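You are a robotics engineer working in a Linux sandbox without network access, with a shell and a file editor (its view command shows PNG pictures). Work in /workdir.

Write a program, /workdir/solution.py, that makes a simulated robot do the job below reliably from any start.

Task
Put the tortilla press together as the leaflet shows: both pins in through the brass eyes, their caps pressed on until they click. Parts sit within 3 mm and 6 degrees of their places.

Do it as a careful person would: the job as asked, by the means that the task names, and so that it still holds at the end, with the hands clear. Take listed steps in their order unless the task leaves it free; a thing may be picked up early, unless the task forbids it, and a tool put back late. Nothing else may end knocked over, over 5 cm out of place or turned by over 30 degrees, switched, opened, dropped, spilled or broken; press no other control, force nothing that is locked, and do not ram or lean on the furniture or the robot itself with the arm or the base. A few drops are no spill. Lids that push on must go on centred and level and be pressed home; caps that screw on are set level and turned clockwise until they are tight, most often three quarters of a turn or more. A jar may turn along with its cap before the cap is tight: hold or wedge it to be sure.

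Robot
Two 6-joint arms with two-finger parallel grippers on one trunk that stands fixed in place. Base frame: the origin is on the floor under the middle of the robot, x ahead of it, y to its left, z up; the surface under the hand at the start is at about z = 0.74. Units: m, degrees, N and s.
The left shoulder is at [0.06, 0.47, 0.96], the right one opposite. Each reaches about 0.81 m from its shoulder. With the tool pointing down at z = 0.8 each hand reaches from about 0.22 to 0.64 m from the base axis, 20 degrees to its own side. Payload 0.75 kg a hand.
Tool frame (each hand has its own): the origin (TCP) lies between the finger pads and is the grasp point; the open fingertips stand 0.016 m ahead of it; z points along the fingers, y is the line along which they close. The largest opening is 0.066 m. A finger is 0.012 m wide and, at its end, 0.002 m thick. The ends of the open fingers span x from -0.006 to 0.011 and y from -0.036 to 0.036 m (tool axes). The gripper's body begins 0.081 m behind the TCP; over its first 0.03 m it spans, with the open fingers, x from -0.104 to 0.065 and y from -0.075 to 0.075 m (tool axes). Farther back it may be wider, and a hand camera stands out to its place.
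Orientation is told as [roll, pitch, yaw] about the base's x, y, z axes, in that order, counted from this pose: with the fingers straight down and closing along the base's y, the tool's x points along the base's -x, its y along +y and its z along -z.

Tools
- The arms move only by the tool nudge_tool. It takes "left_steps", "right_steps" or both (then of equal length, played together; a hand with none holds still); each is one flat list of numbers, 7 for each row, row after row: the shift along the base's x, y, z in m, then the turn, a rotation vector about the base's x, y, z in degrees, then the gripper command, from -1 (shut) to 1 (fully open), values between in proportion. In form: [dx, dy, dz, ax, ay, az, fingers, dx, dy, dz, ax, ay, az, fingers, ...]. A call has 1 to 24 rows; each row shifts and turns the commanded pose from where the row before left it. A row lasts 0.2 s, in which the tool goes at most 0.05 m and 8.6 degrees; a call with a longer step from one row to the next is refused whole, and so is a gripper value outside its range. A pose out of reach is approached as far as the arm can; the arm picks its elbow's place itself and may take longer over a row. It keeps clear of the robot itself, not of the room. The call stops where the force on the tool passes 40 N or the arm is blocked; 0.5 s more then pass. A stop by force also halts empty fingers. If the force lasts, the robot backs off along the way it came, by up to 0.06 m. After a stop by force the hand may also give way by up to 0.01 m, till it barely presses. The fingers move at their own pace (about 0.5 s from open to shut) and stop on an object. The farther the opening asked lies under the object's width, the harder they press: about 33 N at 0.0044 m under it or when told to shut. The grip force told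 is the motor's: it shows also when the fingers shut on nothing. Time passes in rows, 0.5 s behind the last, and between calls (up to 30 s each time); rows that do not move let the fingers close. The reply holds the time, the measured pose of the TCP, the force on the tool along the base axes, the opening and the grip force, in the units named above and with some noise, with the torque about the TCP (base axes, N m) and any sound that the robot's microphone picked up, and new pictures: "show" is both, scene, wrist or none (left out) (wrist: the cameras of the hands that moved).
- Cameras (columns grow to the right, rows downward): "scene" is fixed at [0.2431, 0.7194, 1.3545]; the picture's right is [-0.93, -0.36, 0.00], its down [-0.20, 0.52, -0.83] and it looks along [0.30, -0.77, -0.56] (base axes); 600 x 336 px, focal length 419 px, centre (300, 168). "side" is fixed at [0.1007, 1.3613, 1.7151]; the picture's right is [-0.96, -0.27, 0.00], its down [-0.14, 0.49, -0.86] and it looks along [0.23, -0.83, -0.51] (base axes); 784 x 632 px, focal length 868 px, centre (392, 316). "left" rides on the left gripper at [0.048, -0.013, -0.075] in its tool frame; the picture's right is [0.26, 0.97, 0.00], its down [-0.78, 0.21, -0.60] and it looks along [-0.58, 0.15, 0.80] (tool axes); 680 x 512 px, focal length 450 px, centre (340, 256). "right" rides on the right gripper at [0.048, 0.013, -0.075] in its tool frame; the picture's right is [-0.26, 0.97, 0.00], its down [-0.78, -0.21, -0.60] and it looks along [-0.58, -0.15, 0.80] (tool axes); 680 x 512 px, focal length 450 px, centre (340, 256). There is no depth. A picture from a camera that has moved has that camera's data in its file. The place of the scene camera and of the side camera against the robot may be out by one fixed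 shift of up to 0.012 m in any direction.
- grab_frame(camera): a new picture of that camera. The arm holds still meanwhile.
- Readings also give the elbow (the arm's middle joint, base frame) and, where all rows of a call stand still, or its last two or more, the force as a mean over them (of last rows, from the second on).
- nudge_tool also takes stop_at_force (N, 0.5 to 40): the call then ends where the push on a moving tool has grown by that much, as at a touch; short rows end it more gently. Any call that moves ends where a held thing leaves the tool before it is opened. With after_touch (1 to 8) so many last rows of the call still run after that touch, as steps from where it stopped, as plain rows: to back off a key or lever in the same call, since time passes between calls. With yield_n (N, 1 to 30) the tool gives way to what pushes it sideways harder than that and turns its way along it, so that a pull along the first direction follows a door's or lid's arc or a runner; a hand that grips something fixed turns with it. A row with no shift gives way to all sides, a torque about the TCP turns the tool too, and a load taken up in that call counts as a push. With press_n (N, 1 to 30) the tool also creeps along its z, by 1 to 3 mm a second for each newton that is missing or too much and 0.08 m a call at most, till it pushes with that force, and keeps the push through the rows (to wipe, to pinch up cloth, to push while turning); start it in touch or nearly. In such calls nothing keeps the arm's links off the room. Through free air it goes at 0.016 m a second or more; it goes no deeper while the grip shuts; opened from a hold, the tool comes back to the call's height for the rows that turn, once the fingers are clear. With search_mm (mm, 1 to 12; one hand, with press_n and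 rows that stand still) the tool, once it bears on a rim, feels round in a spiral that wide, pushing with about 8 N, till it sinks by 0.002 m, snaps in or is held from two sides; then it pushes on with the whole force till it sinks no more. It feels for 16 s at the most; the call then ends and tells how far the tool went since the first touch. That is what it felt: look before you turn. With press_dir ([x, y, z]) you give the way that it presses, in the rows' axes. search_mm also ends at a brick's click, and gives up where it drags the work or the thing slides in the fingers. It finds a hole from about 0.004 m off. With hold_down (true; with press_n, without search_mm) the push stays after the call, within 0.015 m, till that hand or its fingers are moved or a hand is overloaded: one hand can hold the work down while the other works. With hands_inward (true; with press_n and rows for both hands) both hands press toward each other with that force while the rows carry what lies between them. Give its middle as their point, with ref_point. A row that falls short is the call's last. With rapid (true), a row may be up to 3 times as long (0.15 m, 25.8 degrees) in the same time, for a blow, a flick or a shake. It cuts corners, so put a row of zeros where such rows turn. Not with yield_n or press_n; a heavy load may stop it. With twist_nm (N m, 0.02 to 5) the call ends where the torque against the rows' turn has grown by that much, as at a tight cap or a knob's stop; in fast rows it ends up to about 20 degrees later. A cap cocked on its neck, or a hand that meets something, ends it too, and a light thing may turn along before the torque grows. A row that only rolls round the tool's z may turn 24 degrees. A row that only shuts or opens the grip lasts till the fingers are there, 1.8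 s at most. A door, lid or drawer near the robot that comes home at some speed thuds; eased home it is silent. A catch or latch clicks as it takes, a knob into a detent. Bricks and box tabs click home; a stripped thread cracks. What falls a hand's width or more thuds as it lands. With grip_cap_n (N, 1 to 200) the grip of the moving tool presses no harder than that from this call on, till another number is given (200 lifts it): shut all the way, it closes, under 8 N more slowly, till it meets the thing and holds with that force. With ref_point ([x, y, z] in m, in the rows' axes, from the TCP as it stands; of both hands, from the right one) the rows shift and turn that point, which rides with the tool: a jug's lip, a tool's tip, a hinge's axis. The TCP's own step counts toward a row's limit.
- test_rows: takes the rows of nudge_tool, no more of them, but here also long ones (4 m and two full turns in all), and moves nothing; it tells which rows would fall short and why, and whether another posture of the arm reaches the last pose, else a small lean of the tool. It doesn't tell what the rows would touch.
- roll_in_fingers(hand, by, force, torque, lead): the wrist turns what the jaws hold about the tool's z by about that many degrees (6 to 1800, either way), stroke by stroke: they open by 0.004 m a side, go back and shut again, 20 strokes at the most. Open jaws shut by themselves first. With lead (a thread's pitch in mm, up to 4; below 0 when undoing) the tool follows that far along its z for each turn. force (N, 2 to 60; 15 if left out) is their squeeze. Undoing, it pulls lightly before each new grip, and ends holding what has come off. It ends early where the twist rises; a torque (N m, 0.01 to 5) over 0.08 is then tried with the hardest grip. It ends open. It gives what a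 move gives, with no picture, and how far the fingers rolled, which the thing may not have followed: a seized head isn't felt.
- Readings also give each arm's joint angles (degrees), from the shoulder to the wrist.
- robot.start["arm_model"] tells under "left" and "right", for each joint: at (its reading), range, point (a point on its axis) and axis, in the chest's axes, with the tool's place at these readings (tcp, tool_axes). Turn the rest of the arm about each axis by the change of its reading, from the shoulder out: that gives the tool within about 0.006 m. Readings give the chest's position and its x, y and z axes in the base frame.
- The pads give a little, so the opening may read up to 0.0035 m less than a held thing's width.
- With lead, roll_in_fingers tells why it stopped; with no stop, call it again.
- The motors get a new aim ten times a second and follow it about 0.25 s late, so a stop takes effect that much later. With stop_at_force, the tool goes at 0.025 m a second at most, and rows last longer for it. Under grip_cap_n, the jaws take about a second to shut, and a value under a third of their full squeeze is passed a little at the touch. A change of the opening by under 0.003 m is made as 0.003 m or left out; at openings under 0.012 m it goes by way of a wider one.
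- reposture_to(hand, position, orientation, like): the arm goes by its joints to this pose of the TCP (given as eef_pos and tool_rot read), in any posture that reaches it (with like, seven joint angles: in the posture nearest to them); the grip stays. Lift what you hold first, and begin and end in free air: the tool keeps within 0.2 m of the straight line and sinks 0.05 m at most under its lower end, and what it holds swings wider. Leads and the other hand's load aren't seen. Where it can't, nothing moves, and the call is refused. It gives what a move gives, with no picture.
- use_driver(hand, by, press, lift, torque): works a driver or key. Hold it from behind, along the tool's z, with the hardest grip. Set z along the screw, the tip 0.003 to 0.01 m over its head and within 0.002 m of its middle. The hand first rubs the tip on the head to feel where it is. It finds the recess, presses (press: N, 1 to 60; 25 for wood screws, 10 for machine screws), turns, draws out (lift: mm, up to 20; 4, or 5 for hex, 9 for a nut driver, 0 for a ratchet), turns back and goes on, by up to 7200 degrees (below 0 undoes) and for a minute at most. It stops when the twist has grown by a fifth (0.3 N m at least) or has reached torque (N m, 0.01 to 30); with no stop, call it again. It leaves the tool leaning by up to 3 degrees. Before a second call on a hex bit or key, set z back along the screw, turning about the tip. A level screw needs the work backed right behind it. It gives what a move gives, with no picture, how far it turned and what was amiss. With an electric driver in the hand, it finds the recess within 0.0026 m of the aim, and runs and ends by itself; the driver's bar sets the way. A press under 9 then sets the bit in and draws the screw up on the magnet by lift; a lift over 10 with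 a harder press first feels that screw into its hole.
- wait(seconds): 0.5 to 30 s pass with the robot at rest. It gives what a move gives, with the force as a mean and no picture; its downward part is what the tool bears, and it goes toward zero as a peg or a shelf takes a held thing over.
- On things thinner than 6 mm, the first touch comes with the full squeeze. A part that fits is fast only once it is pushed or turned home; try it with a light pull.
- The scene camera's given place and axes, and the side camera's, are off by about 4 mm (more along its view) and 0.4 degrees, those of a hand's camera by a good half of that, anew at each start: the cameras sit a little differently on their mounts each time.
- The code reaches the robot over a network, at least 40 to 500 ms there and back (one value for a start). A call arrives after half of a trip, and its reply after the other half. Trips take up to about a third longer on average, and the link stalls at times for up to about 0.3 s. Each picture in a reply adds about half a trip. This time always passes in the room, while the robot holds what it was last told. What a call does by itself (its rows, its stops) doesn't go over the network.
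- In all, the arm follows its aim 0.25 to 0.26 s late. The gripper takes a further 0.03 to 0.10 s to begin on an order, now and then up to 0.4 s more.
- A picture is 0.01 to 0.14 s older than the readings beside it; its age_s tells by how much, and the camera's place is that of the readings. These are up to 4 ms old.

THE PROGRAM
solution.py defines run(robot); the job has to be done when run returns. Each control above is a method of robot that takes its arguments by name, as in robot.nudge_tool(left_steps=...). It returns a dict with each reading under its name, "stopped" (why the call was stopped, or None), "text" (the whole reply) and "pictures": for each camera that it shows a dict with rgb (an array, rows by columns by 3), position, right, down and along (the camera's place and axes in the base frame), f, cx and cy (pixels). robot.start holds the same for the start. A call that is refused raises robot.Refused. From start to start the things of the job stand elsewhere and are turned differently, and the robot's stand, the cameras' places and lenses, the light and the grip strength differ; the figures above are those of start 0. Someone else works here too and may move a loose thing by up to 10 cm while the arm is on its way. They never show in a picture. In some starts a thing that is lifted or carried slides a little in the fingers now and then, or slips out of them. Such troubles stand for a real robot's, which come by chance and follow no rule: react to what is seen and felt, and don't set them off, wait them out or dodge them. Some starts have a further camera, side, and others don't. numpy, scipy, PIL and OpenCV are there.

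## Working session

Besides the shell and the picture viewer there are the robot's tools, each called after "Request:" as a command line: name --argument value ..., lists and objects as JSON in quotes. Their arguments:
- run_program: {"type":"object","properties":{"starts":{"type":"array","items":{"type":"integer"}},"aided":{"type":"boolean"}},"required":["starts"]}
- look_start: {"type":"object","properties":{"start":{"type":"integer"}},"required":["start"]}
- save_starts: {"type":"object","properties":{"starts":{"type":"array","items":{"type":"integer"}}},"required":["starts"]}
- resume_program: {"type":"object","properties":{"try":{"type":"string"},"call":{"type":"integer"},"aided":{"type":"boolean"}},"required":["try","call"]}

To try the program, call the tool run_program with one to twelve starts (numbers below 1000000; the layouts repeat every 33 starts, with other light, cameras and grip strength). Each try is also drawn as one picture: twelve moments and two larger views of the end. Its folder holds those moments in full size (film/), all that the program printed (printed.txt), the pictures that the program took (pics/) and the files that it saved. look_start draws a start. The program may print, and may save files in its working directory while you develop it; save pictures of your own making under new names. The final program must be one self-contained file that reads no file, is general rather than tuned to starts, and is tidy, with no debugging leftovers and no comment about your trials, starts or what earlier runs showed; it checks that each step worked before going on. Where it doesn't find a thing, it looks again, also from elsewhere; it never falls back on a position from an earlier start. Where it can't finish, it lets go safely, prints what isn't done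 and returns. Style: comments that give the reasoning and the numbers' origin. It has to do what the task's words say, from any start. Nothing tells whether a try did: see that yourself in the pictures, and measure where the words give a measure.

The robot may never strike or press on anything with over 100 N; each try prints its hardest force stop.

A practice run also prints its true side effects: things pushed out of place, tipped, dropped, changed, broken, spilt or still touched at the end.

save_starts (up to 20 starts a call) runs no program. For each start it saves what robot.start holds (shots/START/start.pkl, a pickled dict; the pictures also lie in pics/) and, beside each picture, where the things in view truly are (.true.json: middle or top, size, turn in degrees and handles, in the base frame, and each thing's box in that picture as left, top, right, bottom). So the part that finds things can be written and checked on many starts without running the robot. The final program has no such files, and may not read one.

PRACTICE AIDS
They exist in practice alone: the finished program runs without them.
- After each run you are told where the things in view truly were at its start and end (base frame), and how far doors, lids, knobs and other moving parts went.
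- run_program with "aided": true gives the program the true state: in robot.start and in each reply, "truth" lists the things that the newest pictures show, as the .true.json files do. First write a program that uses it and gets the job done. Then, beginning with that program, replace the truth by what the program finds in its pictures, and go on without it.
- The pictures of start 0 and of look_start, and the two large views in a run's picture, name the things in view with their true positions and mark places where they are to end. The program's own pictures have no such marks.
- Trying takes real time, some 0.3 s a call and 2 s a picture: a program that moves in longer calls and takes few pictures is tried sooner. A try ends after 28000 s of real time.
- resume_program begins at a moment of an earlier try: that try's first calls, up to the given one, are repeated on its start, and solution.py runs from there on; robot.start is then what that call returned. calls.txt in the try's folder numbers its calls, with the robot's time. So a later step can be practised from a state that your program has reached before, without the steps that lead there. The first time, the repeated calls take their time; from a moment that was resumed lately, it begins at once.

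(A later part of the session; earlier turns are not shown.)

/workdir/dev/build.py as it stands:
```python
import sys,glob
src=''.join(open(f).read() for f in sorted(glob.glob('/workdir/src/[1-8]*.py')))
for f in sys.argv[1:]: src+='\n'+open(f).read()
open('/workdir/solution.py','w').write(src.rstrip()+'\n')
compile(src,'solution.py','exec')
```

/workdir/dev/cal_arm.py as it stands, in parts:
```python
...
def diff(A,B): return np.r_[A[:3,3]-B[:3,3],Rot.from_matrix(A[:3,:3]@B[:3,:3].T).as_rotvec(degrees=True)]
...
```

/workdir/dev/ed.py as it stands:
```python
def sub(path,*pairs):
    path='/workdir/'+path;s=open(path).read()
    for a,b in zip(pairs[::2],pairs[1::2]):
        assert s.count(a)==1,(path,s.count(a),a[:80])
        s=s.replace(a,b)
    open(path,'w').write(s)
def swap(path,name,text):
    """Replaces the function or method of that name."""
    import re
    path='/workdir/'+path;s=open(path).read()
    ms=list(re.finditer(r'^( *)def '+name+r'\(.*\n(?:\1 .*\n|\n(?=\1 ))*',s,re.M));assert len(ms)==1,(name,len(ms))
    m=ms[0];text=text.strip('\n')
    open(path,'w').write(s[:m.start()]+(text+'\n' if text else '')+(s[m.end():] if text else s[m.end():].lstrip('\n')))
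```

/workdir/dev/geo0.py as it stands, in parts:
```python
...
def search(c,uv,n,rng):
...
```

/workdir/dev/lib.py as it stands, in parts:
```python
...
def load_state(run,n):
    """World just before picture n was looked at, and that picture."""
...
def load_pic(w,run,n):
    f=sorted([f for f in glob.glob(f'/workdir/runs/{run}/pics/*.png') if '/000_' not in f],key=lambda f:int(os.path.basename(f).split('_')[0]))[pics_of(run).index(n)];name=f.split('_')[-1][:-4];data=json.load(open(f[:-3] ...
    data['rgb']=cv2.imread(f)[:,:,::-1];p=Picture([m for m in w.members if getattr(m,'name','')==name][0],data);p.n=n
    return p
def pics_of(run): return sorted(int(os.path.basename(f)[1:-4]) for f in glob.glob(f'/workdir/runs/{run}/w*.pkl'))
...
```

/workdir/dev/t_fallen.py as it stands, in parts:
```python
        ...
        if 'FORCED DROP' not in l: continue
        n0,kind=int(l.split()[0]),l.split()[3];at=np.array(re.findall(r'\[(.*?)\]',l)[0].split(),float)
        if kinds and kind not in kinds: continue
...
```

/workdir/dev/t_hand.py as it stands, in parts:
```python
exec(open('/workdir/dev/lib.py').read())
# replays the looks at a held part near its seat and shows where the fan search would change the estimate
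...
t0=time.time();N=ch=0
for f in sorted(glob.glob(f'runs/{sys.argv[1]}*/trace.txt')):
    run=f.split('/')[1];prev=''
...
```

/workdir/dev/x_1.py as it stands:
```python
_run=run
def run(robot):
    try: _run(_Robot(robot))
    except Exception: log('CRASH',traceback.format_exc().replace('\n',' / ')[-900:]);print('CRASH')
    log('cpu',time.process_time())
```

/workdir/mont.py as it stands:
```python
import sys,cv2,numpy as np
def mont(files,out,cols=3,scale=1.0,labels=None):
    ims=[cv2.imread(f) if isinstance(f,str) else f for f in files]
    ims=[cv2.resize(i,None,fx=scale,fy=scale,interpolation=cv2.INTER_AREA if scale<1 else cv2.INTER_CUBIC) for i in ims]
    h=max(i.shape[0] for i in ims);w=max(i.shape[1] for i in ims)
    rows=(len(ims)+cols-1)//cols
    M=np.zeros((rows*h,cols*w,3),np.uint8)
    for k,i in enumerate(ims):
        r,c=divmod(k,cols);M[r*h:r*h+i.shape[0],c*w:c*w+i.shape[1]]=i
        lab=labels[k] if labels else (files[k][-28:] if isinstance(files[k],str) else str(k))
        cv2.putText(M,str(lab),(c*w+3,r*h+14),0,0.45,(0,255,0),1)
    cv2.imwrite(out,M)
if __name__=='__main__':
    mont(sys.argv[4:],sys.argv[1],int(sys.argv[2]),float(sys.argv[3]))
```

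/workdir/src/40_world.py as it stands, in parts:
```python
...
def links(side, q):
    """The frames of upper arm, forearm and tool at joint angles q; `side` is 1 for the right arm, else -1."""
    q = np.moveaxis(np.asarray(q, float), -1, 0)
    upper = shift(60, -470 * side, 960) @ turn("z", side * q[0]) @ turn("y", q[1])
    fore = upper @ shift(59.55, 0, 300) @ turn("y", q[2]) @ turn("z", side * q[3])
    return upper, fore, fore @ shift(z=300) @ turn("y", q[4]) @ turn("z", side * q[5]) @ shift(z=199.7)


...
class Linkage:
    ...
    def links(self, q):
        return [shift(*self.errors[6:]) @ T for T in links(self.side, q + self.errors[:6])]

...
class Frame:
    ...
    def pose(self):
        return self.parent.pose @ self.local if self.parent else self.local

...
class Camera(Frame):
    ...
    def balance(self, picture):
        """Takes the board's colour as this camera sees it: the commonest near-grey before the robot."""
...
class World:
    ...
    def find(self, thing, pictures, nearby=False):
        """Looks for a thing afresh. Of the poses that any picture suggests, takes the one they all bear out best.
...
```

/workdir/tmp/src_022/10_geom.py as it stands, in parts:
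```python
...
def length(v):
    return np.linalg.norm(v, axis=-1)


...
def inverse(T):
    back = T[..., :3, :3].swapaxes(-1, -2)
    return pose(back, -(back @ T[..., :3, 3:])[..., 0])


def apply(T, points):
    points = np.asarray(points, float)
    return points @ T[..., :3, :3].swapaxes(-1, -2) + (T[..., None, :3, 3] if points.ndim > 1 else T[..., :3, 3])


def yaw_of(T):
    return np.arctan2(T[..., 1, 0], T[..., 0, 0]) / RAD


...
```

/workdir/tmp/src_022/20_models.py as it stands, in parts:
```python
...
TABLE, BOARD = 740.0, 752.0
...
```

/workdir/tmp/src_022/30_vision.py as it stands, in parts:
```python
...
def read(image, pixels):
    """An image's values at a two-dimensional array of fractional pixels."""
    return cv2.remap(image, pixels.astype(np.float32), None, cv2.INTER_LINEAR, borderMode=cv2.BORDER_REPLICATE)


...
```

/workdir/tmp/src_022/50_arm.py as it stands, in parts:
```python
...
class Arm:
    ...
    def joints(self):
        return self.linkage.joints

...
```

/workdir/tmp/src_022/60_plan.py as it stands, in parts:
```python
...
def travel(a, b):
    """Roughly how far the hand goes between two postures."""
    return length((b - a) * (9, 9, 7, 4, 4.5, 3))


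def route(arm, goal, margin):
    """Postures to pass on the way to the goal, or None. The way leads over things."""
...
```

```bash
cd /workdir && cat > tmp/t3.py <<'E'
exec(open('/workdir/dev/lib.py').read())
run='022_start135'
w,p=load_state(run,5);ps=[load_pic(w,run,4),p]
for p in ps: p.camera.balance(p)
for t in w.things[:4]: print(t.kind,w.find(t,ps),apply(t.pose,t.middle),t.pose[2,:3].round(1),yaw_of(t.pose),t.votes)
E
OMP_NUM_THREADS=1 python3 tmp/t3.py && python3 dev/build.py dev/trace.py dev/x_1.py; rm -rf tmp/src_023; cp -r src tmp/src_023; awk 'length>120' src/*.py; df -h /workdir | tail -1
```

```text
base True [494.69 -22.28 806.11] [-0.  0.  1.] 28.558208829806286 [-0.]
plate True [517.79 230.78 771.91] [0. 0. 1.] -91.33326485833292 [0. 0.]
board True [473.72   3.78 752.31] [-0. -0.  1.] -90.97502092986913 [-0.]
lever True [ 324.6  -243.02  763.97] [0. 0. 1.] 179.36093059535992 [ 0.  -0.2 -0.6 -0.6]
/dev/vda        252G  8.8G   73G  11% /
```

Request:
run_program --starts '[153,154,155,156,158,159,160,161,162,163,164,166]'

```text
start 153: the program ran to its end; ended at 1706 s after 652 calls; force stops 0; side effects: none; picture: runs/023_start153/film.png
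truly, at the start (base frame, m): press base middle [0.493, -0.086, 0.805], turned -94.0 degrees; top plate middle [0.525, 0.161, 0.772], turned -11.0 degrees; brass wear block middle [0.638, -0.385, 0.752], turned 30.0 degrees; walnut lever middle [0.319, -0.386, 0.765], turned -175.0 degrees; red-headed pivot pin middle [0.472, -0.349, 0.762], turned 171.0 degrees; red-headed pivot pin middle [0.397, -0.348, 0.762], turned 171.0 degrees; red pin cap middle [0.332, 0.185, 0.762], turned 174.0 degrees; red pin cap middle [0.331, 0.095, 0.762], turned 174.0 degrees; grey prep board middle [0.45, -0.086, 0.752], turned -91.0 degrees
truly, at the end (base frame, m): press base middle [0.423, 0.0, 0.805], turned -91.0 degrees; top plate middle [0.438, -0.002, 0.797], turned -91.0 degrees; brass wear block middle [0.173, -0.07, 0.058], turned -57.0 degrees; walnut lever middle [0.319, -0.385, 0.765], turned -175.0 degrees; red-headed pivot pin middle [0.526, -0.005, 0.804], turned 179.0 degrees; red-headed pivot pin middle [0.397, -0.348, 0.762], turned 171.0 degrees; red pin cap middle [0.332, 0.186, 0.762], turned 174.0 degrees; red pin cap middle [0.527, 0.04, 0.804], turned 179.0 degrees; brown carton right bottom flap middle [0.365, 0.59, 0.744], turned to -0.0 degrees (shut 90.0, open 0.0); brown carton back bottom flap middle [0.361, 0.625, 0.751], turned to 0.0 degrees (shut 90.0, open 0.0); brown carton right wall middle [0.45, 0.59, 0.744], turned to 2.0 degrees (shut 90.0, open 0.0); red tape gun middle [0.524, 0.419, 0.769], turned 10.0 degrees; brown carton back wall middle [0.45, 0.625, 0.751], turned to 178.0 degrees (shut 90.0, open 0.0); brown carton right top flap middle [0.535, 0.59, 0.744], turned to -0.0 degrees (shut 90.0, open 0.0); brown carton back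 top flap middle [0.539, 0.625, 0.751], turned to 0.0 degrees (shut 90.0, open 0.0)
truly, parts that move: brown carton right bottom flap turns from 90 (shut) to 0 (open) degrees: -0 at the start, -0 to -0 on the way, -0 at the end; brown carton back bottom flap turns from 90 (shut) to 0 (open) degrees: 0 at the start, 0 to 0 on the way, 0 at the end; brown carton right wall turns from 90 (shut) to 0 (open) degrees: 2 at the start, 2 to 2 on the way, 2 at the end; brown carton back wall turns from 90 (shut) to 0 (open) degrees: 178 at the start, 178 to 178 on the way, 178 at the end; brown carton right top flap turns from 90 (shut) to 0 (open) degrees: -0 at the start, -0 to -0 on the way, -0 at the end; brown carton back top flap turns from 90 (shut) to 0 (open) degrees: 0 at the start, 0 to 0 on the way, 0 at the end
Trouble: stopped in row 7 (left hand): the held thing left the tool; the commanded pose is now the measured one.
Trouble: stopped in row 6 (left hand): the held thing left the tool; the commanded pose is now the measured one.
Trouble: stopped in row 4 (right hand): the held thing left the tool; the commanded pose is now the measured one.
Trouble: the wear block is not to be seen.
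Trouble: the wear block is not to be seen.
Trouble: the wear block is not to be seen.
Trouble: the wear block is not to be seen.
Trouble: the wear block is not to be seen.
Trouble: the wear block is not to be seen.
Trouble: the wear block is not to be seen.
Not done: wear block, lever, lever pin, lever cap.

start 154: the program ran to its end; ended at 1077 s after 574 calls; force stops 0; side effects: none; picture: runs/023_start154/film.png
truly, at the start (base frame, m): press base middle [0.488, 0.02, 0.805], turned 0.0 degrees; top plate middle [0.545, 0.287, 0.772], turned 10.0 degrees; brass wear block middle [0.692, -0.271, 0.766], turned -125.0 degrees; walnut lever middle [0.415, -0.261, 0.765], turned 18.0 degrees; red-headed pivot pin middle [0.584, -0.251, 0.762], turned 174.0 degrees; red-headed pivot pin middle [0.509, -0.253, 0.762], turned 174.0 degrees; red pin cap middle [0.424, 0.278, 0.762], turned 176.0 degrees; red pin cap middle [0.427, 0.188, 0.762], turned 176.0 degrees; grey prep board middle [0.552, 0.011, 0.752], turned -88.0 degrees
truly, at the end (base frame, m): press base middle [0.453, 0.002, 0.804], turned -90.0 degrees; top plate middle [0.468, 0.002, 0.795], turned -90.0 degrees; brass wear block middle [0.503, 0.003, 0.818], turned -90.0 degrees; walnut lever middle [0.471, 0.001, 0.844], turned -90.0 degrees; red-headed pivot pin middle [0.556, -0.001, 0.805], turned -180.0 degrees; red-headed pivot pin middle [0.353, -0.002, 0.842], turned -178.0 degrees; red pin cap middle [0.352, 0.043, 0.842], turned -2.0 degrees; red pin cap middle [0.556, 0.045, 0.805], turned -180.0 degrees
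truly, parts that move: brown carton right wall turns from 90 (shut) to 0 (open) degrees: 2 at the start, 2 to 2 on the way, 2 at the end; brown carton right bottom flap turns from 90 (shut) to 0 (open) degrees: -0 at the start, -0 to -0 on the way, -0 at the end; brown carton back wall turns from 90 (shut) to 0 (open) degrees: 178 at the start, 178 to 178 on the way, 178 at the end; brown carton back bottom flap turns from 90 (shut) to 0 (open) degrees: 0 at the start, 0 to 0 on the way, 0 at the end
Trouble: the plate lies badly in the fingers.
The press is assembled.

start 155: the program ran to its end; ended at 1131 s after 576 calls; force stops 0; side effects: none; picture: runs/023_start155/film.png
truly, at the start (base frame, m): press base middle [0.503, 0.042, 0.805], turned 85.0 degrees; top plate middle [0.567, 0.306, 0.772], turned -113.0 degrees; brass wear block middle [0.699, -0.141, 0.752], turned -174.0 degrees; walnut lever middle [0.515, -0.099, 0.765], turned -92.0 degrees; red-headed pivot pin middle [0.533, -0.212, 0.762], turned 170.0 degrees; red-headed pivot pin middle [0.458, -0.21, 0.762], turned 170.0 degrees; red pin cap middle [0.403, 0.324, 0.762], turned 173.0 degrees; red pin cap middle [0.401, 0.234, 0.762], turned 173.0 degrees; grey prep board middle [0.516, 0.051, 0.752], turned -92.0 degrees
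truly, at the end (base frame, m): press base middle [0.433, 0.005, 0.804], turned 94.0 degrees; top plate middle [0.418, 0.003, 0.795], turned 94.0 degrees; brass wear block middle [0.384, 0.0, 0.816], turned 95.0 degrees; walnut lever middle [0.414, 0.003, 0.844], turned 94.0 degrees; red-headed pivot pin middle [0.532, 0.016, 0.846], turned -178.0 degrees; red-headed pivot pin middle [0.33, 0.001, 0.801], turned 6.0 degrees; red pin cap middle [0.536, -0.03, 0.846], turned -177.0 degrees
truly, parts that move: brown carton back bottom flap turns from 90 (shut) to 0 (open) degrees: 0 at the start, 0 to 0 on the way, 0 at the end; brown carton back wall turns from 90 (shut) to 0 (open) degrees: 178 at the start, 178 to 178 on the way, 178 at the end; brown carton back top flap turns from 90 (shut) to 0 (open) degrees: 0 at the start, 0 to 0 on the way, 0 at the end; brown carton right bottom flap turns from 90 (shut) to 0 (open) degrees: -0 at the start, -0 to -0 on the way, -0 at the end; brown carton right wall turns from 90 (shut) to 0 (open) degrees: 2 at the start, 2 to 2 on the way, 2 at the end
The press is assembled.

start 156: the program ran to its end; ended at 879 s after 426 calls; force stops 0; side effects: none; picture: runs/023_start156/film.png
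truly, at the start (base frame, m): press base middle [0.485, 0.019, 0.805], turned -92.0 degrees; top plate middle [0.476, 0.282, 0.772], turned 6.0 degrees; brass wear block middle [0.612, -0.275, 0.766], turned -166.0 degrees; walnut lever middle [0.458, -0.13, 0.765], turned -92.0 degrees; red-headed pivot pin middle [0.475, -0.244, 0.762], turned 170.0 degrees; red-headed pivot pin middle [0.4, -0.241, 0.762], turned 170.0 degrees; red pin cap middle [0.349, 0.294, 0.762], turned 173.0 degrees; red pin cap middle [0.346, 0.204, 0.762], turned 173.0 degrees; grey prep board middle [0.46, 0.02, 0.752], turned -92.0 degrees
truly, at the end (base frame, m): press base middle [0.424, 0.014, 0.805], turned -88.0 degrees; top plate middle [0.44, 0.015, 0.797], turned -88.0 degrees; brass wear block middle [0.475, 0.016, 0.819], turned 91.0 degrees; walnut lever middle [0.443, 0.017, 0.846], turned -88.0 degrees; red-headed pivot pin middle [0.528, 0.014, 0.804], turned -178.0 degrees; red-headed pivot pin middle [0.325, 0.007, 0.845], turned -177.0 degrees; red pin cap middle [0.323, 0.053, 0.845], turned 2.0 degrees; red pin cap middle [0.526, 0.06, 0.804], turned -1.0 degrees; red tape gun middle [0.524, 0.569, 0.769], turned 10.0 degrees
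truly, parts that move: brown carton right bottom flap turns from 90 (shut) to 0 (open) degrees: -0 at the start, -0 to -0 on the way, -0 at the end; brown carton right wall turns from 90 (shut) to 0 (open) degrees: 2 at the start, 2 to 2 on the way, 2 at the end; brown carton back bottom flap turns from 90 (shut) to 0 (open) degrees: 0 at the start, 0 to 0 on the way, 0 at the end
The press is assembled.

start 158: the program ran to its end; ended at 1076 s after 556 calls; force stops 0; side effects: none; picture: runs/023_start158/film.png
truly, at the start (base frame, m): press base middle [0.473, -0.036, 0.805], turned -89.0 degrees; top plate middle [0.516, 0.222, 0.772], turned 22.0 degrees; brass wear block middle [0.569, -0.342, 0.766], turned -58.0 degrees; walnut lever middle [0.417, -0.218, 0.765], turned -85.0 degrees; red-headed pivot pin middle [0.478, -0.299, 0.762], turned 173.0 degrees; red-headed pivot pin middle [0.403, -0.3, 0.762], turned 173.0 degrees; red pin cap middle [0.324, 0.231, 0.762], turned 176.0 degrees; red pin cap middle [0.325, 0.141, 0.762], turned 176.0 degrees; grey prep board middle [0.448, -0.037, 0.752], turned -89.0 degrees
truly, at the end (base frame, m): press base middle [0.421, -0.022, 0.805], turned -91.0 degrees; top plate middle [0.437, -0.023, 0.797], turned -91.0 degrees; brass wear block middle [0.472, -0.023, 0.819], turned -91.0 degrees; walnut lever middle [0.44, -0.02, 0.846], turned -90.0 degrees; red-headed pivot pin middle [0.525, -0.028, 0.804], turned 179.0 degrees; red-headed pivot pin middle [0.322, -0.024, 0.845], turned 179.0 degrees; red pin cap middle [0.323, 0.021, 0.845], turned -1.0 degrees; red pin cap middle [0.526, 0.018, 0.804], turned 179.0 degrees; red tape gun middle [0.524, 0.469, 0.769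], turned 10.0 degrees
truly, parts that move: brown carton right wall turns from 90 (shut) to 0 (open) degrees: 2 at the start, 2 to 2 on the way, 2 at the end; brown carton right bottom flap turns from 90 (shut) to 0 (open) degrees: -0 at the start, -0 to -0 on the way, -0 at the end; brown carton back bottom flap turns from 90 (shut) to 0 (open) degrees: 0 at the start, 0 to 0 on the way, 0 at the end; brown carton back wall turns from 90 (shut) to 0 (open) degrees: 178 at the start, 178 to 178 on the way, 178 at the end
Trouble: the plate lies badly in the fingers.
Trouble: stopped in row 4 (left hand): the held thing left the tool; the commanded pose is now the measured one.
The press is assembled.

start 159: the program ran to its end; ended at 859 s after 482 calls; force stops 0; side effects: none; picture: runs/023_start159/film.png
truly, at the start (base frame, m): press base middle [0.49, -0.019, 0.805], turned -71.0 degrees; top plate middle [0.489, 0.272, 0.772], turned 163.0 degrees; brass wear block middle [0.619, -0.186, 0.766], turned -23.0 degrees; walnut lever middle [0.308, -0.025, 0.765], turned -4.0 degrees; red-headed pivot pin middle [0.483, -0.249, 0.762], turned 173.0 degrees; red-headed pivot pin middle [0.408, -0.25, 0.762], turned 173.0 degrees; red pin cap middle [0.328, 0.281, 0.762], turned 176.0 degrees; red pin cap middle [0.329, 0.191, 0.762], turned 176.0 degrees; grey prep board middle [0.453, 0.013, 0.752], turned -89.0 degrees; press leaflet middle [0.755, 0.068, 0.873], turned -91.0 degrees
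truly, at the end (base frame, m): press base middle [0.426, -0.003, 0.805], turned -92.0 degrees; top plate middle [0.441, -0.004, 0.797], turned -91.0 degrees; brass wear block middle [0.477, -0.005, 0.819], turned -91.0 degrees; walnut lever middle [0.445, -0.002, 0.846], turned -91.0 degrees; red-headed pivot pin middle [0.529, -0.01, 0.804], turned 179.0 degrees; red-headed pivot pin middle [0.326, -0.004, 0.845], turned 179.0 degrees; red pin cap middle [0.328, 0.042, 0.845], turned -3.0 degrees; red pin cap middle [0.531, 0.035, 0.804], turned 178.0 degrees; red tape gun middle [0.524, 0.519, 0.769], turned 10.0 degrees; brown carton right bottom flap middle [0.365, 0.69, 0.744], turned to -0.0 degrees (shut 90.0, open 0.0); brown carton back bottom flap middle [0.361, 0.725, 0.751], turned to 0.0 degrees (shut 90.0, open 0.0); brown carton right wall middle [0.45, 0.69, 0.744], turned to 2.0 degrees (shut 90.0, open 0.0)
truly, parts that move: brown carton right bottom flap turns from 90 (shut) to 0 (open) degrees: -0 at the start, -0 to -0 on the way, -0 at the end; brown carton back bottom flap turns from 90 (shut) to 0 (open) degrees: 0 at the start, 0 to 0 on the way, 0 at the end; brown carton right wall turns from 90 (shut) to 0 (open) degrees: 2 at the start, 2 to 2 on the way, 2 at the end; brown carton back wall turns from 90 (shut) to 0 (open) degrees: 178 at the start, 178 to 178 on the way, 178 at the end; brown carton back top flap turns from 90 (shut) to 0 (open) degrees: 0 at the start, 0 to 0 on the way, 0 at the end
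The press is assembled.

start 160: the program ran to its end; ended at 759 s after 438 calls; force stops 0; side effects: none; picture: runs/023_start160/film.png
truly, at the start (base frame, m): press base middle [0.427, 0.007, 0.805], turned -90.0 degrees; top plate middle [0.447, 0.232, 0.772], turned -90.0 degrees; brass wear block middle [0.484, -0.289, 0.766], turned -42.0 degrees; walnut lever middle [0.405, -0.143, 0.765], turned -90.0 degrees; red-headed pivot pin middle [0.427, -0.255, 0.762], turned 172.0 degrees; red-headed pivot pin middle [0.352, -0.255, 0.762], turned 172.0 degrees; red pin cap middle [0.282, 0.277, 0.762], turned 175.0 degrees; red pin cap middle [0.282, 0.187, 0.762], turned 175.0 degrees; grey prep board middle [0.402, 0.007, 0.752], turned -90.0 degrees; press leaflet middle [0.692, 0.014, 0.873], turned -87.0 degrees
truly, at the end (base frame, m): press base middle [0.428, 0.009, 0.805], turned -90.0 degrees; top plate middle [0.443, 0.009, 0.797], turned -91.0 degrees; brass wear block middle [0.478, 0.009, 0.819], turned -90.0 degrees; walnut lever middle [0.447, 0.011, 0.846], turned -90.0 degrees; red-headed pivot pin middle [0.531, 0.006, 0.804], turned -179.0 degrees; red-headed pivot pin middle [0.328, 0.006, 0.845], turned -179.0 degrees; red pin cap middle [0.328, 0.051, 0.845], turned -179.0 degrees; red pin cap middle [0.531, 0.051, 0.804], turned -180.0 degrees; red tape gun middle [0.474, 0.519, 0.769], turned 10.0 degrees; brown carton back bottom flap middle [0.311, 0.725, 0.751], turned to 0.0 degrees (shut 90.0, open 0.0); brown carton back wall middle [0.4, 0.725, 0.751], turned to 178.0 degrees (shut 90.0, open 0.0)
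truly, parts that move: brown carton back bottom flap turns from 90 (shut) to 0 (open) degrees: 0 at the start, 0 to 0 on the way, 0 at the end; brown carton back wall turns from 90 (shut) to 0 (open) degrees: 178 at the start, 178 to 178 on the way, 178 at the end; brown carton right bottom flap turns from 90 (shut) to 0 (open) degrees: -0 at the start, -0 to -0 on the way, -0 at the end; brown carton right wall turns from 90 (shut) to 0 (open) degrees: 2 at the start, 2 to 2 on the way, 2 at the end; brown carton right top flap turns from 90 (shut) to 0 (open) degrees: -0 at the start, -0 to -0 on the way, -0 at the end
The press is assembled.

start 161: the program ran to its end; ended at 919 s after 450 calls; force stops 0; side effects: none; picture: runs/023_start161/film.png
truly, at the start (base frame, m): press base middle [0.483, -0.045, 0.805], turned -88.0 degrees; top plate middle [0.535, 0.209, 0.772], turned 89.0 degrees; brass wear block middle [0.547, -0.242, 0.766], turned 67.0 degrees; walnut lever middle [0.468, -0.196, 0.765], turned -88.0 degrees; red-headed pivot pin middle [0.495, -0.308, 0.762], turned 174.0 degrees; red-headed pivot pin middle [0.42, -0.311, 0.762], turned 174.0 degrees; red pin cap middle [0.327, 0.219, 0.762], turned 177.0 degrees; red pin cap middle [0.331, 0.129, 0.762], turned 177.0 degrees; grey prep board middle [0.458, -0.046, 0.752], turned -88.0 degrees
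truly, at the end (base frame, m): press base middle [0.422, -0.005, 0.805], turned -91.0 degrees; top plate middle [0.437, -0.006, 0.797], turned -91.0 degrees; brass wear block middle [0.472, -0.007, 0.819], turned 89.0 degrees; walnut lever middle [0.441, -0.004, 0.846], turned -91.0 degrees; red-headed pivot pin middle [0.525, -0.012, 0.804], turned 179.0 degrees; red-headed pivot pin middle [0.322, -0.007, 0.845], turned -171.0 degrees; red pin cap middle [0.323, 0.039, 0.845], turned 180.0 degrees; red pin cap middle [0.526, 0.033, 0.804], turned 178.0 degrees; brown carton right bottom flap middle [0.365, 0.64, 0.744], turned to -0.0 degrees (shut 90.0, open 0.0); red tape gun middle [0.524, 0.469, 0.769], turned 10.0 degrees; brown carton back bottom flap middle [0.361, 0.675, 0.751], turned to 0.0 degrees (shut 90.0, open 0.0); brown carton right wall middle [0.45, 0.64, 0.744], turned to 2.0 degrees (shut 90.0, open 0.0); brown carton back wall middle [0.45, 0.675, 0.751], turned to 178.0 degrees (shut 90.0, open 0.0)
truly, parts that move: brown carton right bottom flap turns from 90 (shut) to 0 (open) degrees: -0 at the start, -0 to -0 on the way, -0 at the end; brown carton back bottom flap turns from 90 (shut) to 0 (open) degrees: 0 at the start, 0 to 0 on the way, 0 at the end; brown carton right wall turns from 90 (shut) to 0 (open) degrees: 2 at the start, 2 to 2 on the way, 2 at the end; brown carton back wall turns from 90 (shut) to 0 (open) degrees: 178 at the start, 178 to 178 on the way, 178 at the end; brown carton right top flap turns from 90 (shut) to 0 (open) degrees: -0 at the start, -0 to -0 on the way, -0 at the end
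The press is assembled.

start 162: the program ran to its end; ended at 1058 s after 566 calls; force stops 0; side effects: none; picture: runs/023_start162/film.png
truly, at the start (base frame, m): press base middle [0.435, -0.048, 0.805], turned -90.0 degrees; top plate middle [0.459, 0.18, 0.772], turned 15.0 degrees; brass wear block middle [0.523, -0.369, 0.766], turned -74.0 degrees; walnut lever middle [0.302, -0.324, 0.765], turned -169.0 degrees; red-headed pivot pin middle [0.436, -0.311, 0.762], turned 172.0 degrees; red-headed pivot pin middle [0.361, -0.311, 0.762], turned 172.0 degrees; red pin cap middle [0.289, 0.221, 0.762], turned 175.0 degrees; red pin cap middle [0.29, 0.131, 0.762], turned 175.0 degrees; grey prep board middle [0.41, -0.048, 0.752], turned -90.0 degrees; press leaflet middle [0.752, -0.044, 0.873], turned -72.0 degrees
truly, at the end (base frame, m): press base middle [0.426, -0.01, 0.805], turned -94.0 degrees; top plate middle [0.441, -0.012, 0.797], turned -93.0 degrees; brass wear block middle [0.476, -0.014, 0.819], turned -94.0 degrees; walnut lever middle [0.444, -0.011, 0.846], turned -94.0 degrees; red-headed pivot pin middle [0.528, -0.021, 0.804], turned 177.0 degrees; red-headed pivot pin middle [0.326, -0.007, 0.845], turned -4.0 degrees; red pin cap middle [0.329, 0.038, 0.845], turned 176.0 degrees; red pin cap middle [0.532, 0.024, 0.804], turned 176.0 degrees; red tape gun middle [0.474, 0.469, 0.769], turned 10.0 degrees
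truly, parts that move: brown carton back bottom flap turns from 90 (shut) to 0 (open) degrees: 0 at the start, 0 to 0 on the way, 0 at the end; brown carton right bottom flap turns from 90 (shut) to 0 (open) degrees: -0 at the start, -0 to -0 on the way, -0 at the end; brown carton back wall turns from 90 (shut) to 0 (open) degrees: 178 at the start, 178 to 178 on the way, 178 at the end; brown carton back top flap turns from 90 (shut) to 0 (open) degrees: 0 at the start, 0 to 0 on the way, 0 at the end
Trouble: stopped in row 8 (right hand): the held thing left the tool; the commanded pose is now the measured one.
Trouble: stopped in row 7 (right hand): the held thing left the tool; the commanded pose is now the measured one.
The press is assembled.

start 163: the program ran to its end; ended at 1309 s after 555 calls; force stops 0; side effects: none; picture: runs/023_start163/film.png
truly, at the start (base frame, m): press base middle [0.534, 0.026, 0.805], turned -89.0 degrees; top plate middle [0.569, 0.27, 0.772], turned -178.0 degrees; brass wear block middle [0.675, -0.189, 0.766], turned 55.0 degrees; walnut lever middle [0.354, -0.2, 0.765], turned -175.0 degrees; red-headed pivot pin middle [0.537, -0.237, 0.762], turned 173.0 degrees; red-headed pivot pin middle [0.462, -0.238, 0.762], turned 173.0 degrees; red pin cap middle [0.385, 0.294, 0.762], turned 175.0 degrees; red pin cap middle [0.386, 0.204, 0.762], turned 175.0 degrees; grey prep board middle [0.509, 0.025, 0.752], turned -89.0 degrees
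truly, at the end (base frame, m): press base middle [0.421, 0.007, 0.804], turned -90.0 degrees; top plate middle [0.436, 0.007, 0.796], turned -90.0 degrees; brass wear block middle [0.471, 0.007, 0.818], turned 90.0 degrees; walnut lever middle [0.439, 0.007, 0.844], turned -91.0 degrees; red-headed pivot pin middle [0.524, 0.003, 0.805], turned -180.0 degrees; red-headed pivot pin middle [0.321, 0.004, 0.842], turned -179.0 degrees; red pin cap middle [0.321, 0.05, 0.842], turned -15.0 degrees; red pin cap middle [0.525, 0.048, 0.805], turned 180.0 degrees
truly, parts that move: brown carton right bottom flap turns from 90 (shut) to 0 (open) degrees: -0 at the start, -0 to -0 on the way, -0 at the end; brown carton back bottom flap turns from 90 (shut) to 0 (open) degrees: 0 at the start, 0 to 0 on the way, 0 at the end
Trouble: the block is not where it was.
Trouble: stopped in row 8 (right hand): the held thing left the tool; the commanded pose is now the measured one.
The press is assembled.

start 164: the program ran to its end; ended at 879 s after 485 calls; force stops 0; side effects: none; picture: runs/023_start164/film.png
truly, at the start (base frame, m): press base middle [0.531, -0.019, 0.805], turned -94.0 degrees; top plate middle [0.585, 0.192, 0.772], turned -98.0 degrees; brass wear block middle [0.666, -0.322, 0.766], turned -125.0 degrees; walnut lever middle [0.354, -0.245, 0.765], turned 9.0 degrees; red-headed pivot pin middle [0.529, -0.298, 0.762], turned 172.0 degrees; red-headed pivot pin middle [0.454, -0.297, 0.762], turned 172.0 degrees; red pin cap middle [0.386, 0.236, 0.762], turned 174.0 degrees; red pin cap middle [0.386, 0.146, 0.762], turned 174.0 degrees; grey prep board middle [0.505, -0.035, 0.752], turned -90.0 degrees
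truly, at the end (base frame, m): press base middle [0.424, 0.007, 0.804], turned -91.0 degrees; top plate middle [0.439, 0.006, 0.796], turned -90.0 degrees; brass wear block middle [0.474, 0.005, 0.818], turned -90.0 degrees; walnut lever middle [0.442, 0.006, 0.844], turned -91.0 degrees; red-headed pivot pin middle [0.527, 0.002, 0.804], turned 179.0 degrees; red-headed pivot pin middle [0.323, 0.004, 0.842], turned 180.0 degrees; red pin cap middle [0.324, 0.05, 0.842], turned -1.0 degrees; red pin cap middle [0.527, 0.047, 0.804], turned 179.0 degrees; red tape gun middle [0.574, 0.469, 0.769], turned 10.0 degrees
truly, parts that move: brown carton right wall turns from 90 (shut) to 0 (open) degrees: 2 at the start, 2 to 2 on the way, 2 at the end; brown carton back bottom flap turns from 90 (shut) to 0 (open) degrees: 0 at the start, 0 to 0 on the way, 0 at the end; brown carton back wall turns from 90 (shut) to 0 (open) degrees: 178 at the start, 178 to 178 on the way, 178 at the end; brown carton right bottom flap turns from 90 (shut) to 0 (open) degrees: -0 at the start, -0 to -0 on the way, -0 at the end
The press is assembled.

start 166: the program ran to its end; ended at 961 s after 464 calls; force stops 0; side effects: none; picture: runs/023_start166/film.png
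truly, at the start (base frame, m): press base middle [0.523, 0.011, 0.805], turned -91.0 degrees; top plate middle [0.551, 0.272, 0.772], turned 91.0 degrees; brass wear block middle [0.614, -0.315, 0.766], turned 175.0 degrees; walnut lever middle [0.441, -0.119, 0.765], turned -97.0 degrees; red-headed pivot pin middle [0.518, -0.252, 0.762], turned 171.0 degrees; red-headed pivot pin middle [0.443, -0.25, 0.762], turned 171.0 degrees; red pin cap middle [0.384, 0.284, 0.762], turned 173.0 degrees; red pin cap middle [0.382, 0.194, 0.762], turned 173.0 degrees; grey prep board middle [0.498, 0.012, 0.752], turned -91.0 degrees
truly, at the end (base frame, m): press base middle [0.415, 0.029, 0.804], turned -90.0 degrees; top plate middle [0.43, 0.029, 0.796], turned -90.0 degrees; brass wear block middle [0.465, 0.029, 0.818], turned -90.0 degrees; walnut lever middle [0.433, 0.031, 0.844], turned -90.0 degrees; red-headed pivot pin middle [0.518, 0.025, 0.804], turned 180.0 degrees; red-headed pivot pin middle [0.314, 0.025, 0.842], turned -175.0 degrees; red pin cap middle [0.314, 0.071, 0.842], turned -1.0 degrees; red pin cap middle [0.518, 0.071, 0.804], turned 180.0 degrees; red tape gun middle [0.574, 0.519, 0.769], turned 10.0 degrees
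truly, parts that move: brown carton right bottom flap turns from 90 (shut) to 0 (open) degrees: -0 at the start, -0 to -0 on the way, -0 at the end; brown carton back bottom flap turns from 90 (shut) to 0 (open) degrees: 0 at the start, 0 to 0 on the way, 0 at the end; brown carton back wall turns from 90 (shut) to 0 (open) degrees: 178 at the start, 178 to 178 on the way, 178 at the end
The press is assembled.
```

```bash
cd /workdir; for s in 153; do echo "== $s"; for n in $(grep -a TROUBLE runs/023_start$s/trace.txt | head -3| awk '{print $1}'); do W=190 dev/tr 023_start$s $((n-16)) $((n+4)) all | sed 's/| top plate \[[^]]*\] [0-9.]* //' | grep -a -v -E "keep|free_hand|assemble|survey|recommand|watch|TROUBLE" | grep -a -E "plan|slip|TEXT|put_down|present|width|w2[0-9]\.[0-9] $|w[0-9]\.[0-9] $" | cut -c1-150; echo; done; done; dev/f 023_153 0 9999 | grep -a -n block | sed -n 1,14p
```

```text
== 153
 88 width 58.9 F [1.1 -1.5 -1.1] grip 0.0
 93 plan 24 left z [0.3 -0 -1.] x [-1 0 -0.3] place None
 99 width 23.8 F [-3.3 1.2 0.6] grip 21.9
 100 l [507.8 206 829.6] err [-1.5 3.5 -6.9 0.7 0.5 0.6] F [0 0.3 -5.2] w23.8 
 101 seen [101] pla:l82/258 slip [1.8 -0.1 -1 0.7 -0.2 -0.1]
 101 present left top plate
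 102 TEXT nudge_tool ['heard: thud', 'stopped in row 7 (left hand): the held thing left the tool; the commanded pose is now the measured one']
 105 width 24.0 F [0.2 -0.1 -0.5] grip 0.1
 106 l [487.5 190.2 993.5] err [0.3 -0.3 5.6 -0.6 -0.3 -0.] F [-0.1 0.1 -1.1] w24.0 

 122 plan 24 left z [0.3 -0 -1.] x [-1 -0 -0.3] place None
 130 width 23.8 F [-3.2 1.7 1.2] grip 22.3
 131 l [496.1 211.5 829.4] err [-2.9 3 -7.2 0.4 0.8 0.4] F [-0.3 -0.1 -5.2] w23.8 
 132 seen [132] pla:l83/258 slip [2.7 -0.1 -2 0.9 -0.4 -0.2]
 132 present left top plate
 133 TEXT nudge_tool ['stopped in row 6 (left hand): the held thing left the tool; the commanded pose is now the measured one']
 136 width 24.0 F [0.3 -0.1 -0.5] grip 0.2
 137 l [473.9 218.7 995.5] err [0.9 0.7 4.3 -0 -0.2 0.1] F [0.3 -0.2 -1.2] w24.0 

 354 width 63.4 F [0.6 1.3 -0.4] grip 0.1
 359 plan 40 right z [-0.4 0.7 -0.5] x [0.3 -0.4 -0.9] place None
 365 width 39.4 F [-1.9 -1.7 1.6] grip 22.0
 367 seen [367] bas:r85/32 pla:r94/141 blo:r73/77 slip [-0.6 -0.3 1 -0.7 -3.6 -0.4]
 367 present right wear block
 368 TEXT nudge_tool ['stopped in row 4 (right hand): the held thing left the tool; the commanded pose is now the measured one']
 369 TEXT reposture_to ['heard: thud']
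 371 width 24.0 F [-0.3 -0.3 -0.7] grip 0.1
 372 r [367.5 -138.2 948.] err [-1.1 1.1 3.4 0.3 -0.1 0.2] F [-0.4 -0 -1.6] w24.0 

6: 7 find block True [635.5 -380.8 754.2] 152 [-0 0 1.] [(49, 26)]
68: 330 find block True [636.5 -383.1 752.5] -28 [-1 -0 0.] [(72, 61), (73, 59)]
72: 359 find block True [359.9 -61.6 803.3] -48 [-1 0 0.] [(81, 69), (81, 38)]
78: 377 find block False [340.1 -89.9 891.1] -176 [-1 -0.1 -0 ] []
79: 379 find block False [340.1 -89.9 891.1] -176 [-1 -0.1 -0 ] []
80: 382 find block False [340.2 -89.9 891.1] -177 [-1 -0.1 -0 ] []
81: 384 find block False [340.3 -89.9 891.1] -177 [-1 -0.1 -0 ] []
82: 387 find block False [340.3 -89.9 891.2] -177 [-1 -0.1 -0 ] []
83: 389 find block False [340.3 -89.9 891.2] -177 [-1 -0.1 -0 ] []
84: 392 find block False [340.3 -89.9 891.1] -177 [-1 -0.1 -0 ] []
85: 394 find block False [340.3 -90 891.1] -177 [-1 -0.1 -0 ] []
86: 396 find block False [340.3 -90 891 ] -177 [-1 -0.1 -0 ] []
87: 398 find block False [340.3 -90 891 ] -177 [-1 -0.1 -0 ] []
88: 401 find block False [340.4 -89.9 891.2] -177 [-1 -0.1 -0 ] []
```

```bash
cd /workdir && cat > dev/t_drops.py <<'E'
exec(open('/workdir/dev/lib.py').read())
import re
rows=[]
for f in sorted(glob.glob('runs/01[5-9]*/trace.txt')+glob.glob('runs/0[2-9]*/trace.txt')):
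    run=f.split('/')[1];L=open(f,errors='ignore').read().split('\n')
    for i,l in enumerate(L):
        if not('TROUBLE stopped' in l and 'left the tool' in l): continue
        n0=int(l.split()[0]);ns=pics_of(run);a=[n for n in ns if n<n0][-1];b=[n for n in ns if n>n0]
        if not b: continue
        try: w0,_=load_state(run,a);w1,_=load_state(run,b[0])
        except Exception as e: continue
        held=[x.held for x in w0.arms if x.held and x.name in l]
        if not held: continue
        k=w0.things.index(held[0]);t=w1.things[k];at=apply(t.pose,t.middle)
        pick=next((j for j in range(i,len(L)) if ' plan ' in L[j]),None)
        end=None
        if pick:
            m=[x for x in L[i:pick] if f'find {t.kind} True' in x]
            if m: end=np.array(re.findall(r'\[(.*?)\]',m[-1])[0].split(),float)
        step=[x.split()[1] for x in L[i-8:i] if re.search(r' (present|put_down|pick|enter|creep)',x)]
        rows.append((t.kind,run,n0,step[-1:],at.round(),None if end is None else end.round(),None if end is None else round(length((end-at)[:2])),'edge %d'%(w1.board.pose[0,3]-195)))
for r in sorted(rows,key=lambda r:(r[0],r[4][2])): print(*r)
E
OMP_NUM_THREADS=1 python3 dev/t_drops.py
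```

```text
block 023_start162 285 ['put_down'] [ 415. -240.  771.] [ 424. -260.  766.] 23 edge 219
block 015_start28 323 ['present'] [ 491. -252.  824.] [ 491. -261.  766.] 9 edge 207
block 015_start28 355 ['present'] [ 496. -220.  825.] [ 503. -270.  763.] 50 edge 208
block 023_start153 369 ['present'] [340. -90. 891.] None None edge 251
lever 016_start0 337 ['present'] [447. -45. 975.] None None edge 268
plate 023_start158 85 ['put_down'] [493. 192. 854.] [506. 219. 772.] 30 edge 255
plate 016_start5 105 ['present'] [507. 232. 866.] [499. 276. 770.] 45 edge 264
plate 022_start140 59 ['present'] [545. 228. 866.] [542. 231. 772.] 4 edge 305
plate 023_start153 103 ['present'] [505. 190. 913.] [507. 209. 771.] 19 edge 251
plate 023_start153 134 ['present'] [489. 219. 916.] [498. 214. 772.] 10 edge 251
plate 015_start28 32 ['present'] [459. 168. 932.] [447. 215. 772.] 49 edge 208
plate 018_start24 58 ['present'] [502. 256. 983.] [511. 268. 772.] 15 edge 256
plate 022_start151 32 ['present'] [ 508.  238. 1070.] [509. 247. 772.] 9 edge 209
plate 020_start74 96 ['present'] [ 537.  232. 1132.] [555. 248. 772.] 24 edge 308
```

```bash
cd /workdir && cat > dev/t_carry.py <<'E'
exec(open('/workdir/dev/lib.py').read())
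# replans the carrying moves of earlier tries: how high and how near the table's edge the load goes
import re
margins=eval(sys.argv[2]);R=collections.defaultdict(list);t0=time.time()
for f in sorted(glob.glob(f'runs/{sys.argv[1]}*/trace.txt')):
    run=f.split('/')[1];ns=pics_of(run)
    for l in open(f,errors='ignore'):
        if not re.search(r' (present|put_down) ',l): continue
        n=int(l.split()[0])
        if n not in ns or n==ns[-1]: continue
        w,_=load_state(run,n);w1,_=load_state(run,ns[ns.index(n)+1]);k=int('right' in l);arm=w.arms[k]
        if not arm.held or not w1.arms[k].held: continue
        t1=time.time()
        for m in margins:
            way=route(arm,w1.arms[k].joints,m)
            if way is not None: break
        if way is None: print(run,n,'none');continue
        c=[arm.joints,*way];q=np.vstack([np.linspace(a,b,int(travel(a,b)/10)+2)[1:] for a,b in zip(c,c[1:])])
        p=apply(arm.linkage.links(q)[2]@arm.tool.local@arm.held.local,arm.held.middle);e=apply(inverse(w.board.pose),p)[:,1]+195
        R[arm.held.kind].append((p[:,2].max()-BOARD,p[:,2].mean()-BOARD,e.min(),min(e[0],e[-1])-e.min(),length(np.diff(p,axis=0)).sum(),m,time.time()-t1))
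print('kind n | max h | mean h | edge | edge lost | path | margin | time   (median, worst)')
for k,r in R.items():
    r=np.array(r);print(k,len(r),*['| %.0f %.0f'%(np.median(c),np.percentile(c,10) if i in(2,5) else np.percentile(c,90))+' %.0f'%(c.min() if i in(2,5) else c.max()) for i,c in enumerate(r.T)])
E
export OMP_NUM_THREADS=1; python3 dev/t_carry.py '02[23]' 36,20,8 > tmp/h1.txt 2>&1 & OMP_NUM_THREADS=1 python3 dev/t_carry.py '02[23]' 22,8 > tmp/h2.txt 2>&1; wait; cat tmp/h1.txt tmp/h2.txt
```

```text
kind n | max h | mean h | edge | edge lost | path | margin | time   (median, worst)
plate 29 | 200 483 491 | 168 280 285 | 186 124 43 | 0 11 55 | 449 909 921 | 36 36 36 | 0 1 1
pin 49 | 104 154 305 | 93 101 188 | 117 12 -18 | 0 1 32 | 223 302 585 | 36 36 36 | 0 0 1
block 28 | 144 206 288 | 114 143 164 | 167 91 52 | 4 27 44 | 395 486 609 | 36 36 36 | 0 0 0
lever 35 | 239 245 409 | 153 169 257 | 65 33 1 | 1 19 35 | 347 463 729 | 36 36 36 | 0 0 1
cap 3 | 186 249 264 | 129 150 155 | 70 56 53 | 4 21 26 | 433 558 589 | 36 36 36 | 0 0 0
kind n | max h | mean h | edge | edge lost | path | margin | time   (median, worst)
plate 29 | 200 476 488 | 134 273 281 | 187 122 71 | 0 4 11 | 409 891 913 | 22 22 22 | 0 0 1
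pin 49 | 92 100 263 | 75 79 153 | 118 12 -11 | 0 0 31 | 205 250 554 | 22 22 22 | 0 0 0
block 28 | 141 196 209 | 99 133 142 | 172 102 47 | 0 26 51 | 369 446 540 | 22 22 22 | 0 0 0
lever 35 | 175 240 244 | 130 158 160 | 65 39 25 | 0 24 28 | 307 426 481 | 22 22 22 | 0 0 1
cap 3 | 131 180 193 | 103 114 116 | 78 74 74 | 0 0 0 | 378 488 515 | 22 22 22 | 0 0 0
```

```bash
cd /workdir && cat > tmp/e1.py <<'E'
import sys;sys.path.insert(0,'dev')
from ed import *
sub('dev/t_carry.py',"        R[arm.held.kind]","""        if sys.argv[3:] and p[:,2].max()-BOARD>float(sys.argv[3]):
            print(run,n,arm.held.kind,int(p[:,2].max()-BOARD),arm.joints.round(),way[-1].round(),p[0].round(),p[-1].round(),'leaflet',w.leaflet.pose[:2,3].round())
        R[arm.held.kind]""")
E
python3 tmp/e1.py; OMP_NUM_THREADS=1 python3 dev/t_carry.py '02[123]' 22,8 245 | head -30
```

```text
021_start105 198 pin 277 [ 69.  46.  62. -38.  67.  91.] [  35.   22.  123.   65.   39. -102.] [404. -27. 858.] [320. 114. 806.] leaflet [786.  48.]
021_start105 510 pin 266 [ 69.  51.  56. -37.  69.  90.] [ 22.  37.  82.  40.  54. -83.] [408. -35. 847.] [523. 132. 847.] leaflet [786.  48.]
021_start110 210 pin 255 [ -14.   35.   99.   53.   65. -132.] [ 62.  56.  48. -35.  63.  74.] [ 492. -378.  809.] [479.  47. 835.] leaflet [861. -96.]
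021_start110 496 pin 263 [ -10.   44.   76.   44.   69. -118.] [ 63.  56.  46. -28.  66.  71.] [ 571. -381.  810.] [452.  59. 835.] leaflet [861. -96.]
021_start113 168 pin 275 [ 70.  48.  59. -35.  64.  84.] [  35.   23.  120.   64.   39. -102.] [401. -40. 857.] [317.  99. 807.] leaflet [773. -35.]
021_start113 432 pin 265 [ 70.  53.  51. -34.  67.  83.] [ 23.  36.  84.  44.  48. -91.] [402. -56. 847.] [521. 111. 846.] leaflet [773. -35.]
021_start122 170 pin 275 [ 67.  51.  53. -34.  64.  80.] [  36.   24.  120.   65.   39. -101.] [433. -42. 858.] [313. 101. 802.] leaflet [850.  89.]
022_start132 58 plate 481 [ 16.  43.  73.  26.  63. -83.] [ 57.  56.  39. -18.  75.  60.] [546. 236. 816.] [452. -25. 850.] leaflet [798. -48.]
022_start147 145 plate 245 [ 11.  31.  92.  14.  55. -77.] [ 55.  51.  48. -16.  75.  59.] [515. 336. 824.] [446.  19. 848.] leaflet [762.  72.]
022_start148 78 plate 474 [ 15.  30.  93.  18.  53. -83.] [ 56.  51.  47. -14.  73.  62.] [506. 289. 824.] [450.   4. 850.] leaflet [810.  68.]
022_start149 59 plate 487 [  20.   53.   51.    9.   80. -107.] [53. 53. 43. -5. 79. 57.] [571. 245. 819.] [439.   3. 851.] leaflet [838.  53.]
023_start155 419 pin 262 [  12.   38.   88.   46.   53. -102.] [ 67.  55.  48. -33.  62.  77.] [ 530. -215.  822.] [433.  66. 835.] leaflet [848.  85.]
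023_start161 52 plate 482 [29. 55. 48. -1. 83. 21.] [  56.   60.   30.  -10.   83. -131.] [529. 213. 817.] [449.  -7. 852.] leaflet [ 798. -128.]
kind n | max h | mean h | edge | edge lost | path | margin | time   (median, worst)
plate 48 | 199 241 488 | 134 166 281 | 188 114 55 | 0 9 11 | 388 531 913 | 22 22 22 | 0 0 1
pin 79 | 94 209 278 | 75 140 190 | 115 7 -27 | 0 11 31 | 222 460 681 | 22 22 22 | 0 0 0
block 44 | 141 202 210 | 101 137 144 | 158 85 40 | 0 26 51 | 369 472 586 | 22 22 22 | 0 0 0
lever 52 | 175 240 244 | 129 159 175 | 65 37 25 | 0 24 28 | 318 441 481 | 22 22 22 | 0 0 0
cap 15 | 132 191 193 | 93 117 131 | 75 72 72 | 0 0 1 | 322 516 592 | 22 22 22 | 0 0 0
```

```bash
cd /workdir && cat > tmp/t4.py <<'E'
import glob,re
for f in sorted(glob.glob('runs/01[5-8]*/trace.txt')+glob.glob('runs/02[1-9]*/trace.txt')):
    L=open(f,errors='ignore').read().split('\n');out=[];g=0;kind='';ev=False
    for l in L:
        m=re.search(r' seize \w+ (\w+)',l)
        if m: kind=m[1]
        m=re.search(r'width ([\d.]+) .*grip ([\d.]+)',l)
        if m and float(m[2])>5: g=max(g,float(m[2]));out.append([kind[:2]+('%d'%round(float(m[1])) if kind=='block' else ''),0,0,''])
        m=re.search(r'slip \[(.*?)\]',l)
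        if m and out and l.count('slip')==1:
            v=list(map(float,m[1].split()));out[-1][1]=max(out[-1][1],(v[0]**2+v[2]**2)**.5);out[-1][2]=max(out[-1][2],abs(v[4]))
        if 'TROUBLE stopped' in l and 'left the' in l: out[-1][3]='!';ev=True
    if ev or any(o[2]>12 for o in out): print(f.split('/')[1].replace('start',''),int(g),' '.join(o[0]+('(%d,%d°)'%(o[1],o[2]) if o[1]>4.5 or o[2]>6 else '')+o[3] for o in out))
E
python3 tmp/t4.py
```

```text
015_28 30 pl! pl(5,14°) pl(2,7°) pi ca pi bl39! bl23! bl39(10,21°)
016_0 33 ba pl! pl(1,13°) pi ca pi bl23 le(25,4°)!
016_1 28 ba pl(7,12°)!
016_10 22 ca pl ba pl(2,15°) pi ca pi bl24(4,2°) le pi ca pi pl le
016_14 33 le! le(6,0°) ba pl(3,9°) pi pi ca ca pi bl23 le pi pi ca ca pi le
016_28 30 pl(2,14°) pi ca pi bl23 le pi ca pi
016_3 33 le ba pl(7,14°) pl(7,18°) pi ca pi bl23 le pi ca pi
016_5 23 le(6,1°) ba ba pl! pl(2,13°) pi ca pi bl24 le pi ca pi
016_7 33 ba pl(4,14°) pi ca pi bl39 le pi ca pi
018_15 33 le ba ba pl(5,5°) pi ca pi bl23! bl23 le pi ca pi
018_24 33 ba pl! pl(6,1°) pi ca pi bl23 le pi ca pi
021_103 27 le ba ba pl! pl pi(0,6°) ca pi bl24 le pi ca pi
021_120 33 ca pl ba pl pi ca pi bl39 bl39(2,14°) bl39 le pi ca pi
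022_140 33 ba pl! pl(10,0°) pi ca pi bl39 le pi ca pi
022_147 22 le(4,2°) ba! ba ba pl pi ca pi bl39 le pi ca pi
022_151 33 pl! pl pi ca pi bl23 le pi ca pi
023_153 22 ca pl ba pl! pl! pl pi ca pi bl39 bl39!
023_158 27 ba pl! pl pi ca pi bl24 le pi ca pi
023_162 33 pl ba pl pi ca pi bl23! bl39! bl39(0,8°) bl39 le(4,1°) pi ca pi
023_163 33 le ba pl(5,1°) pi ca pi bl15 bl23 le! le pi ca pi
```

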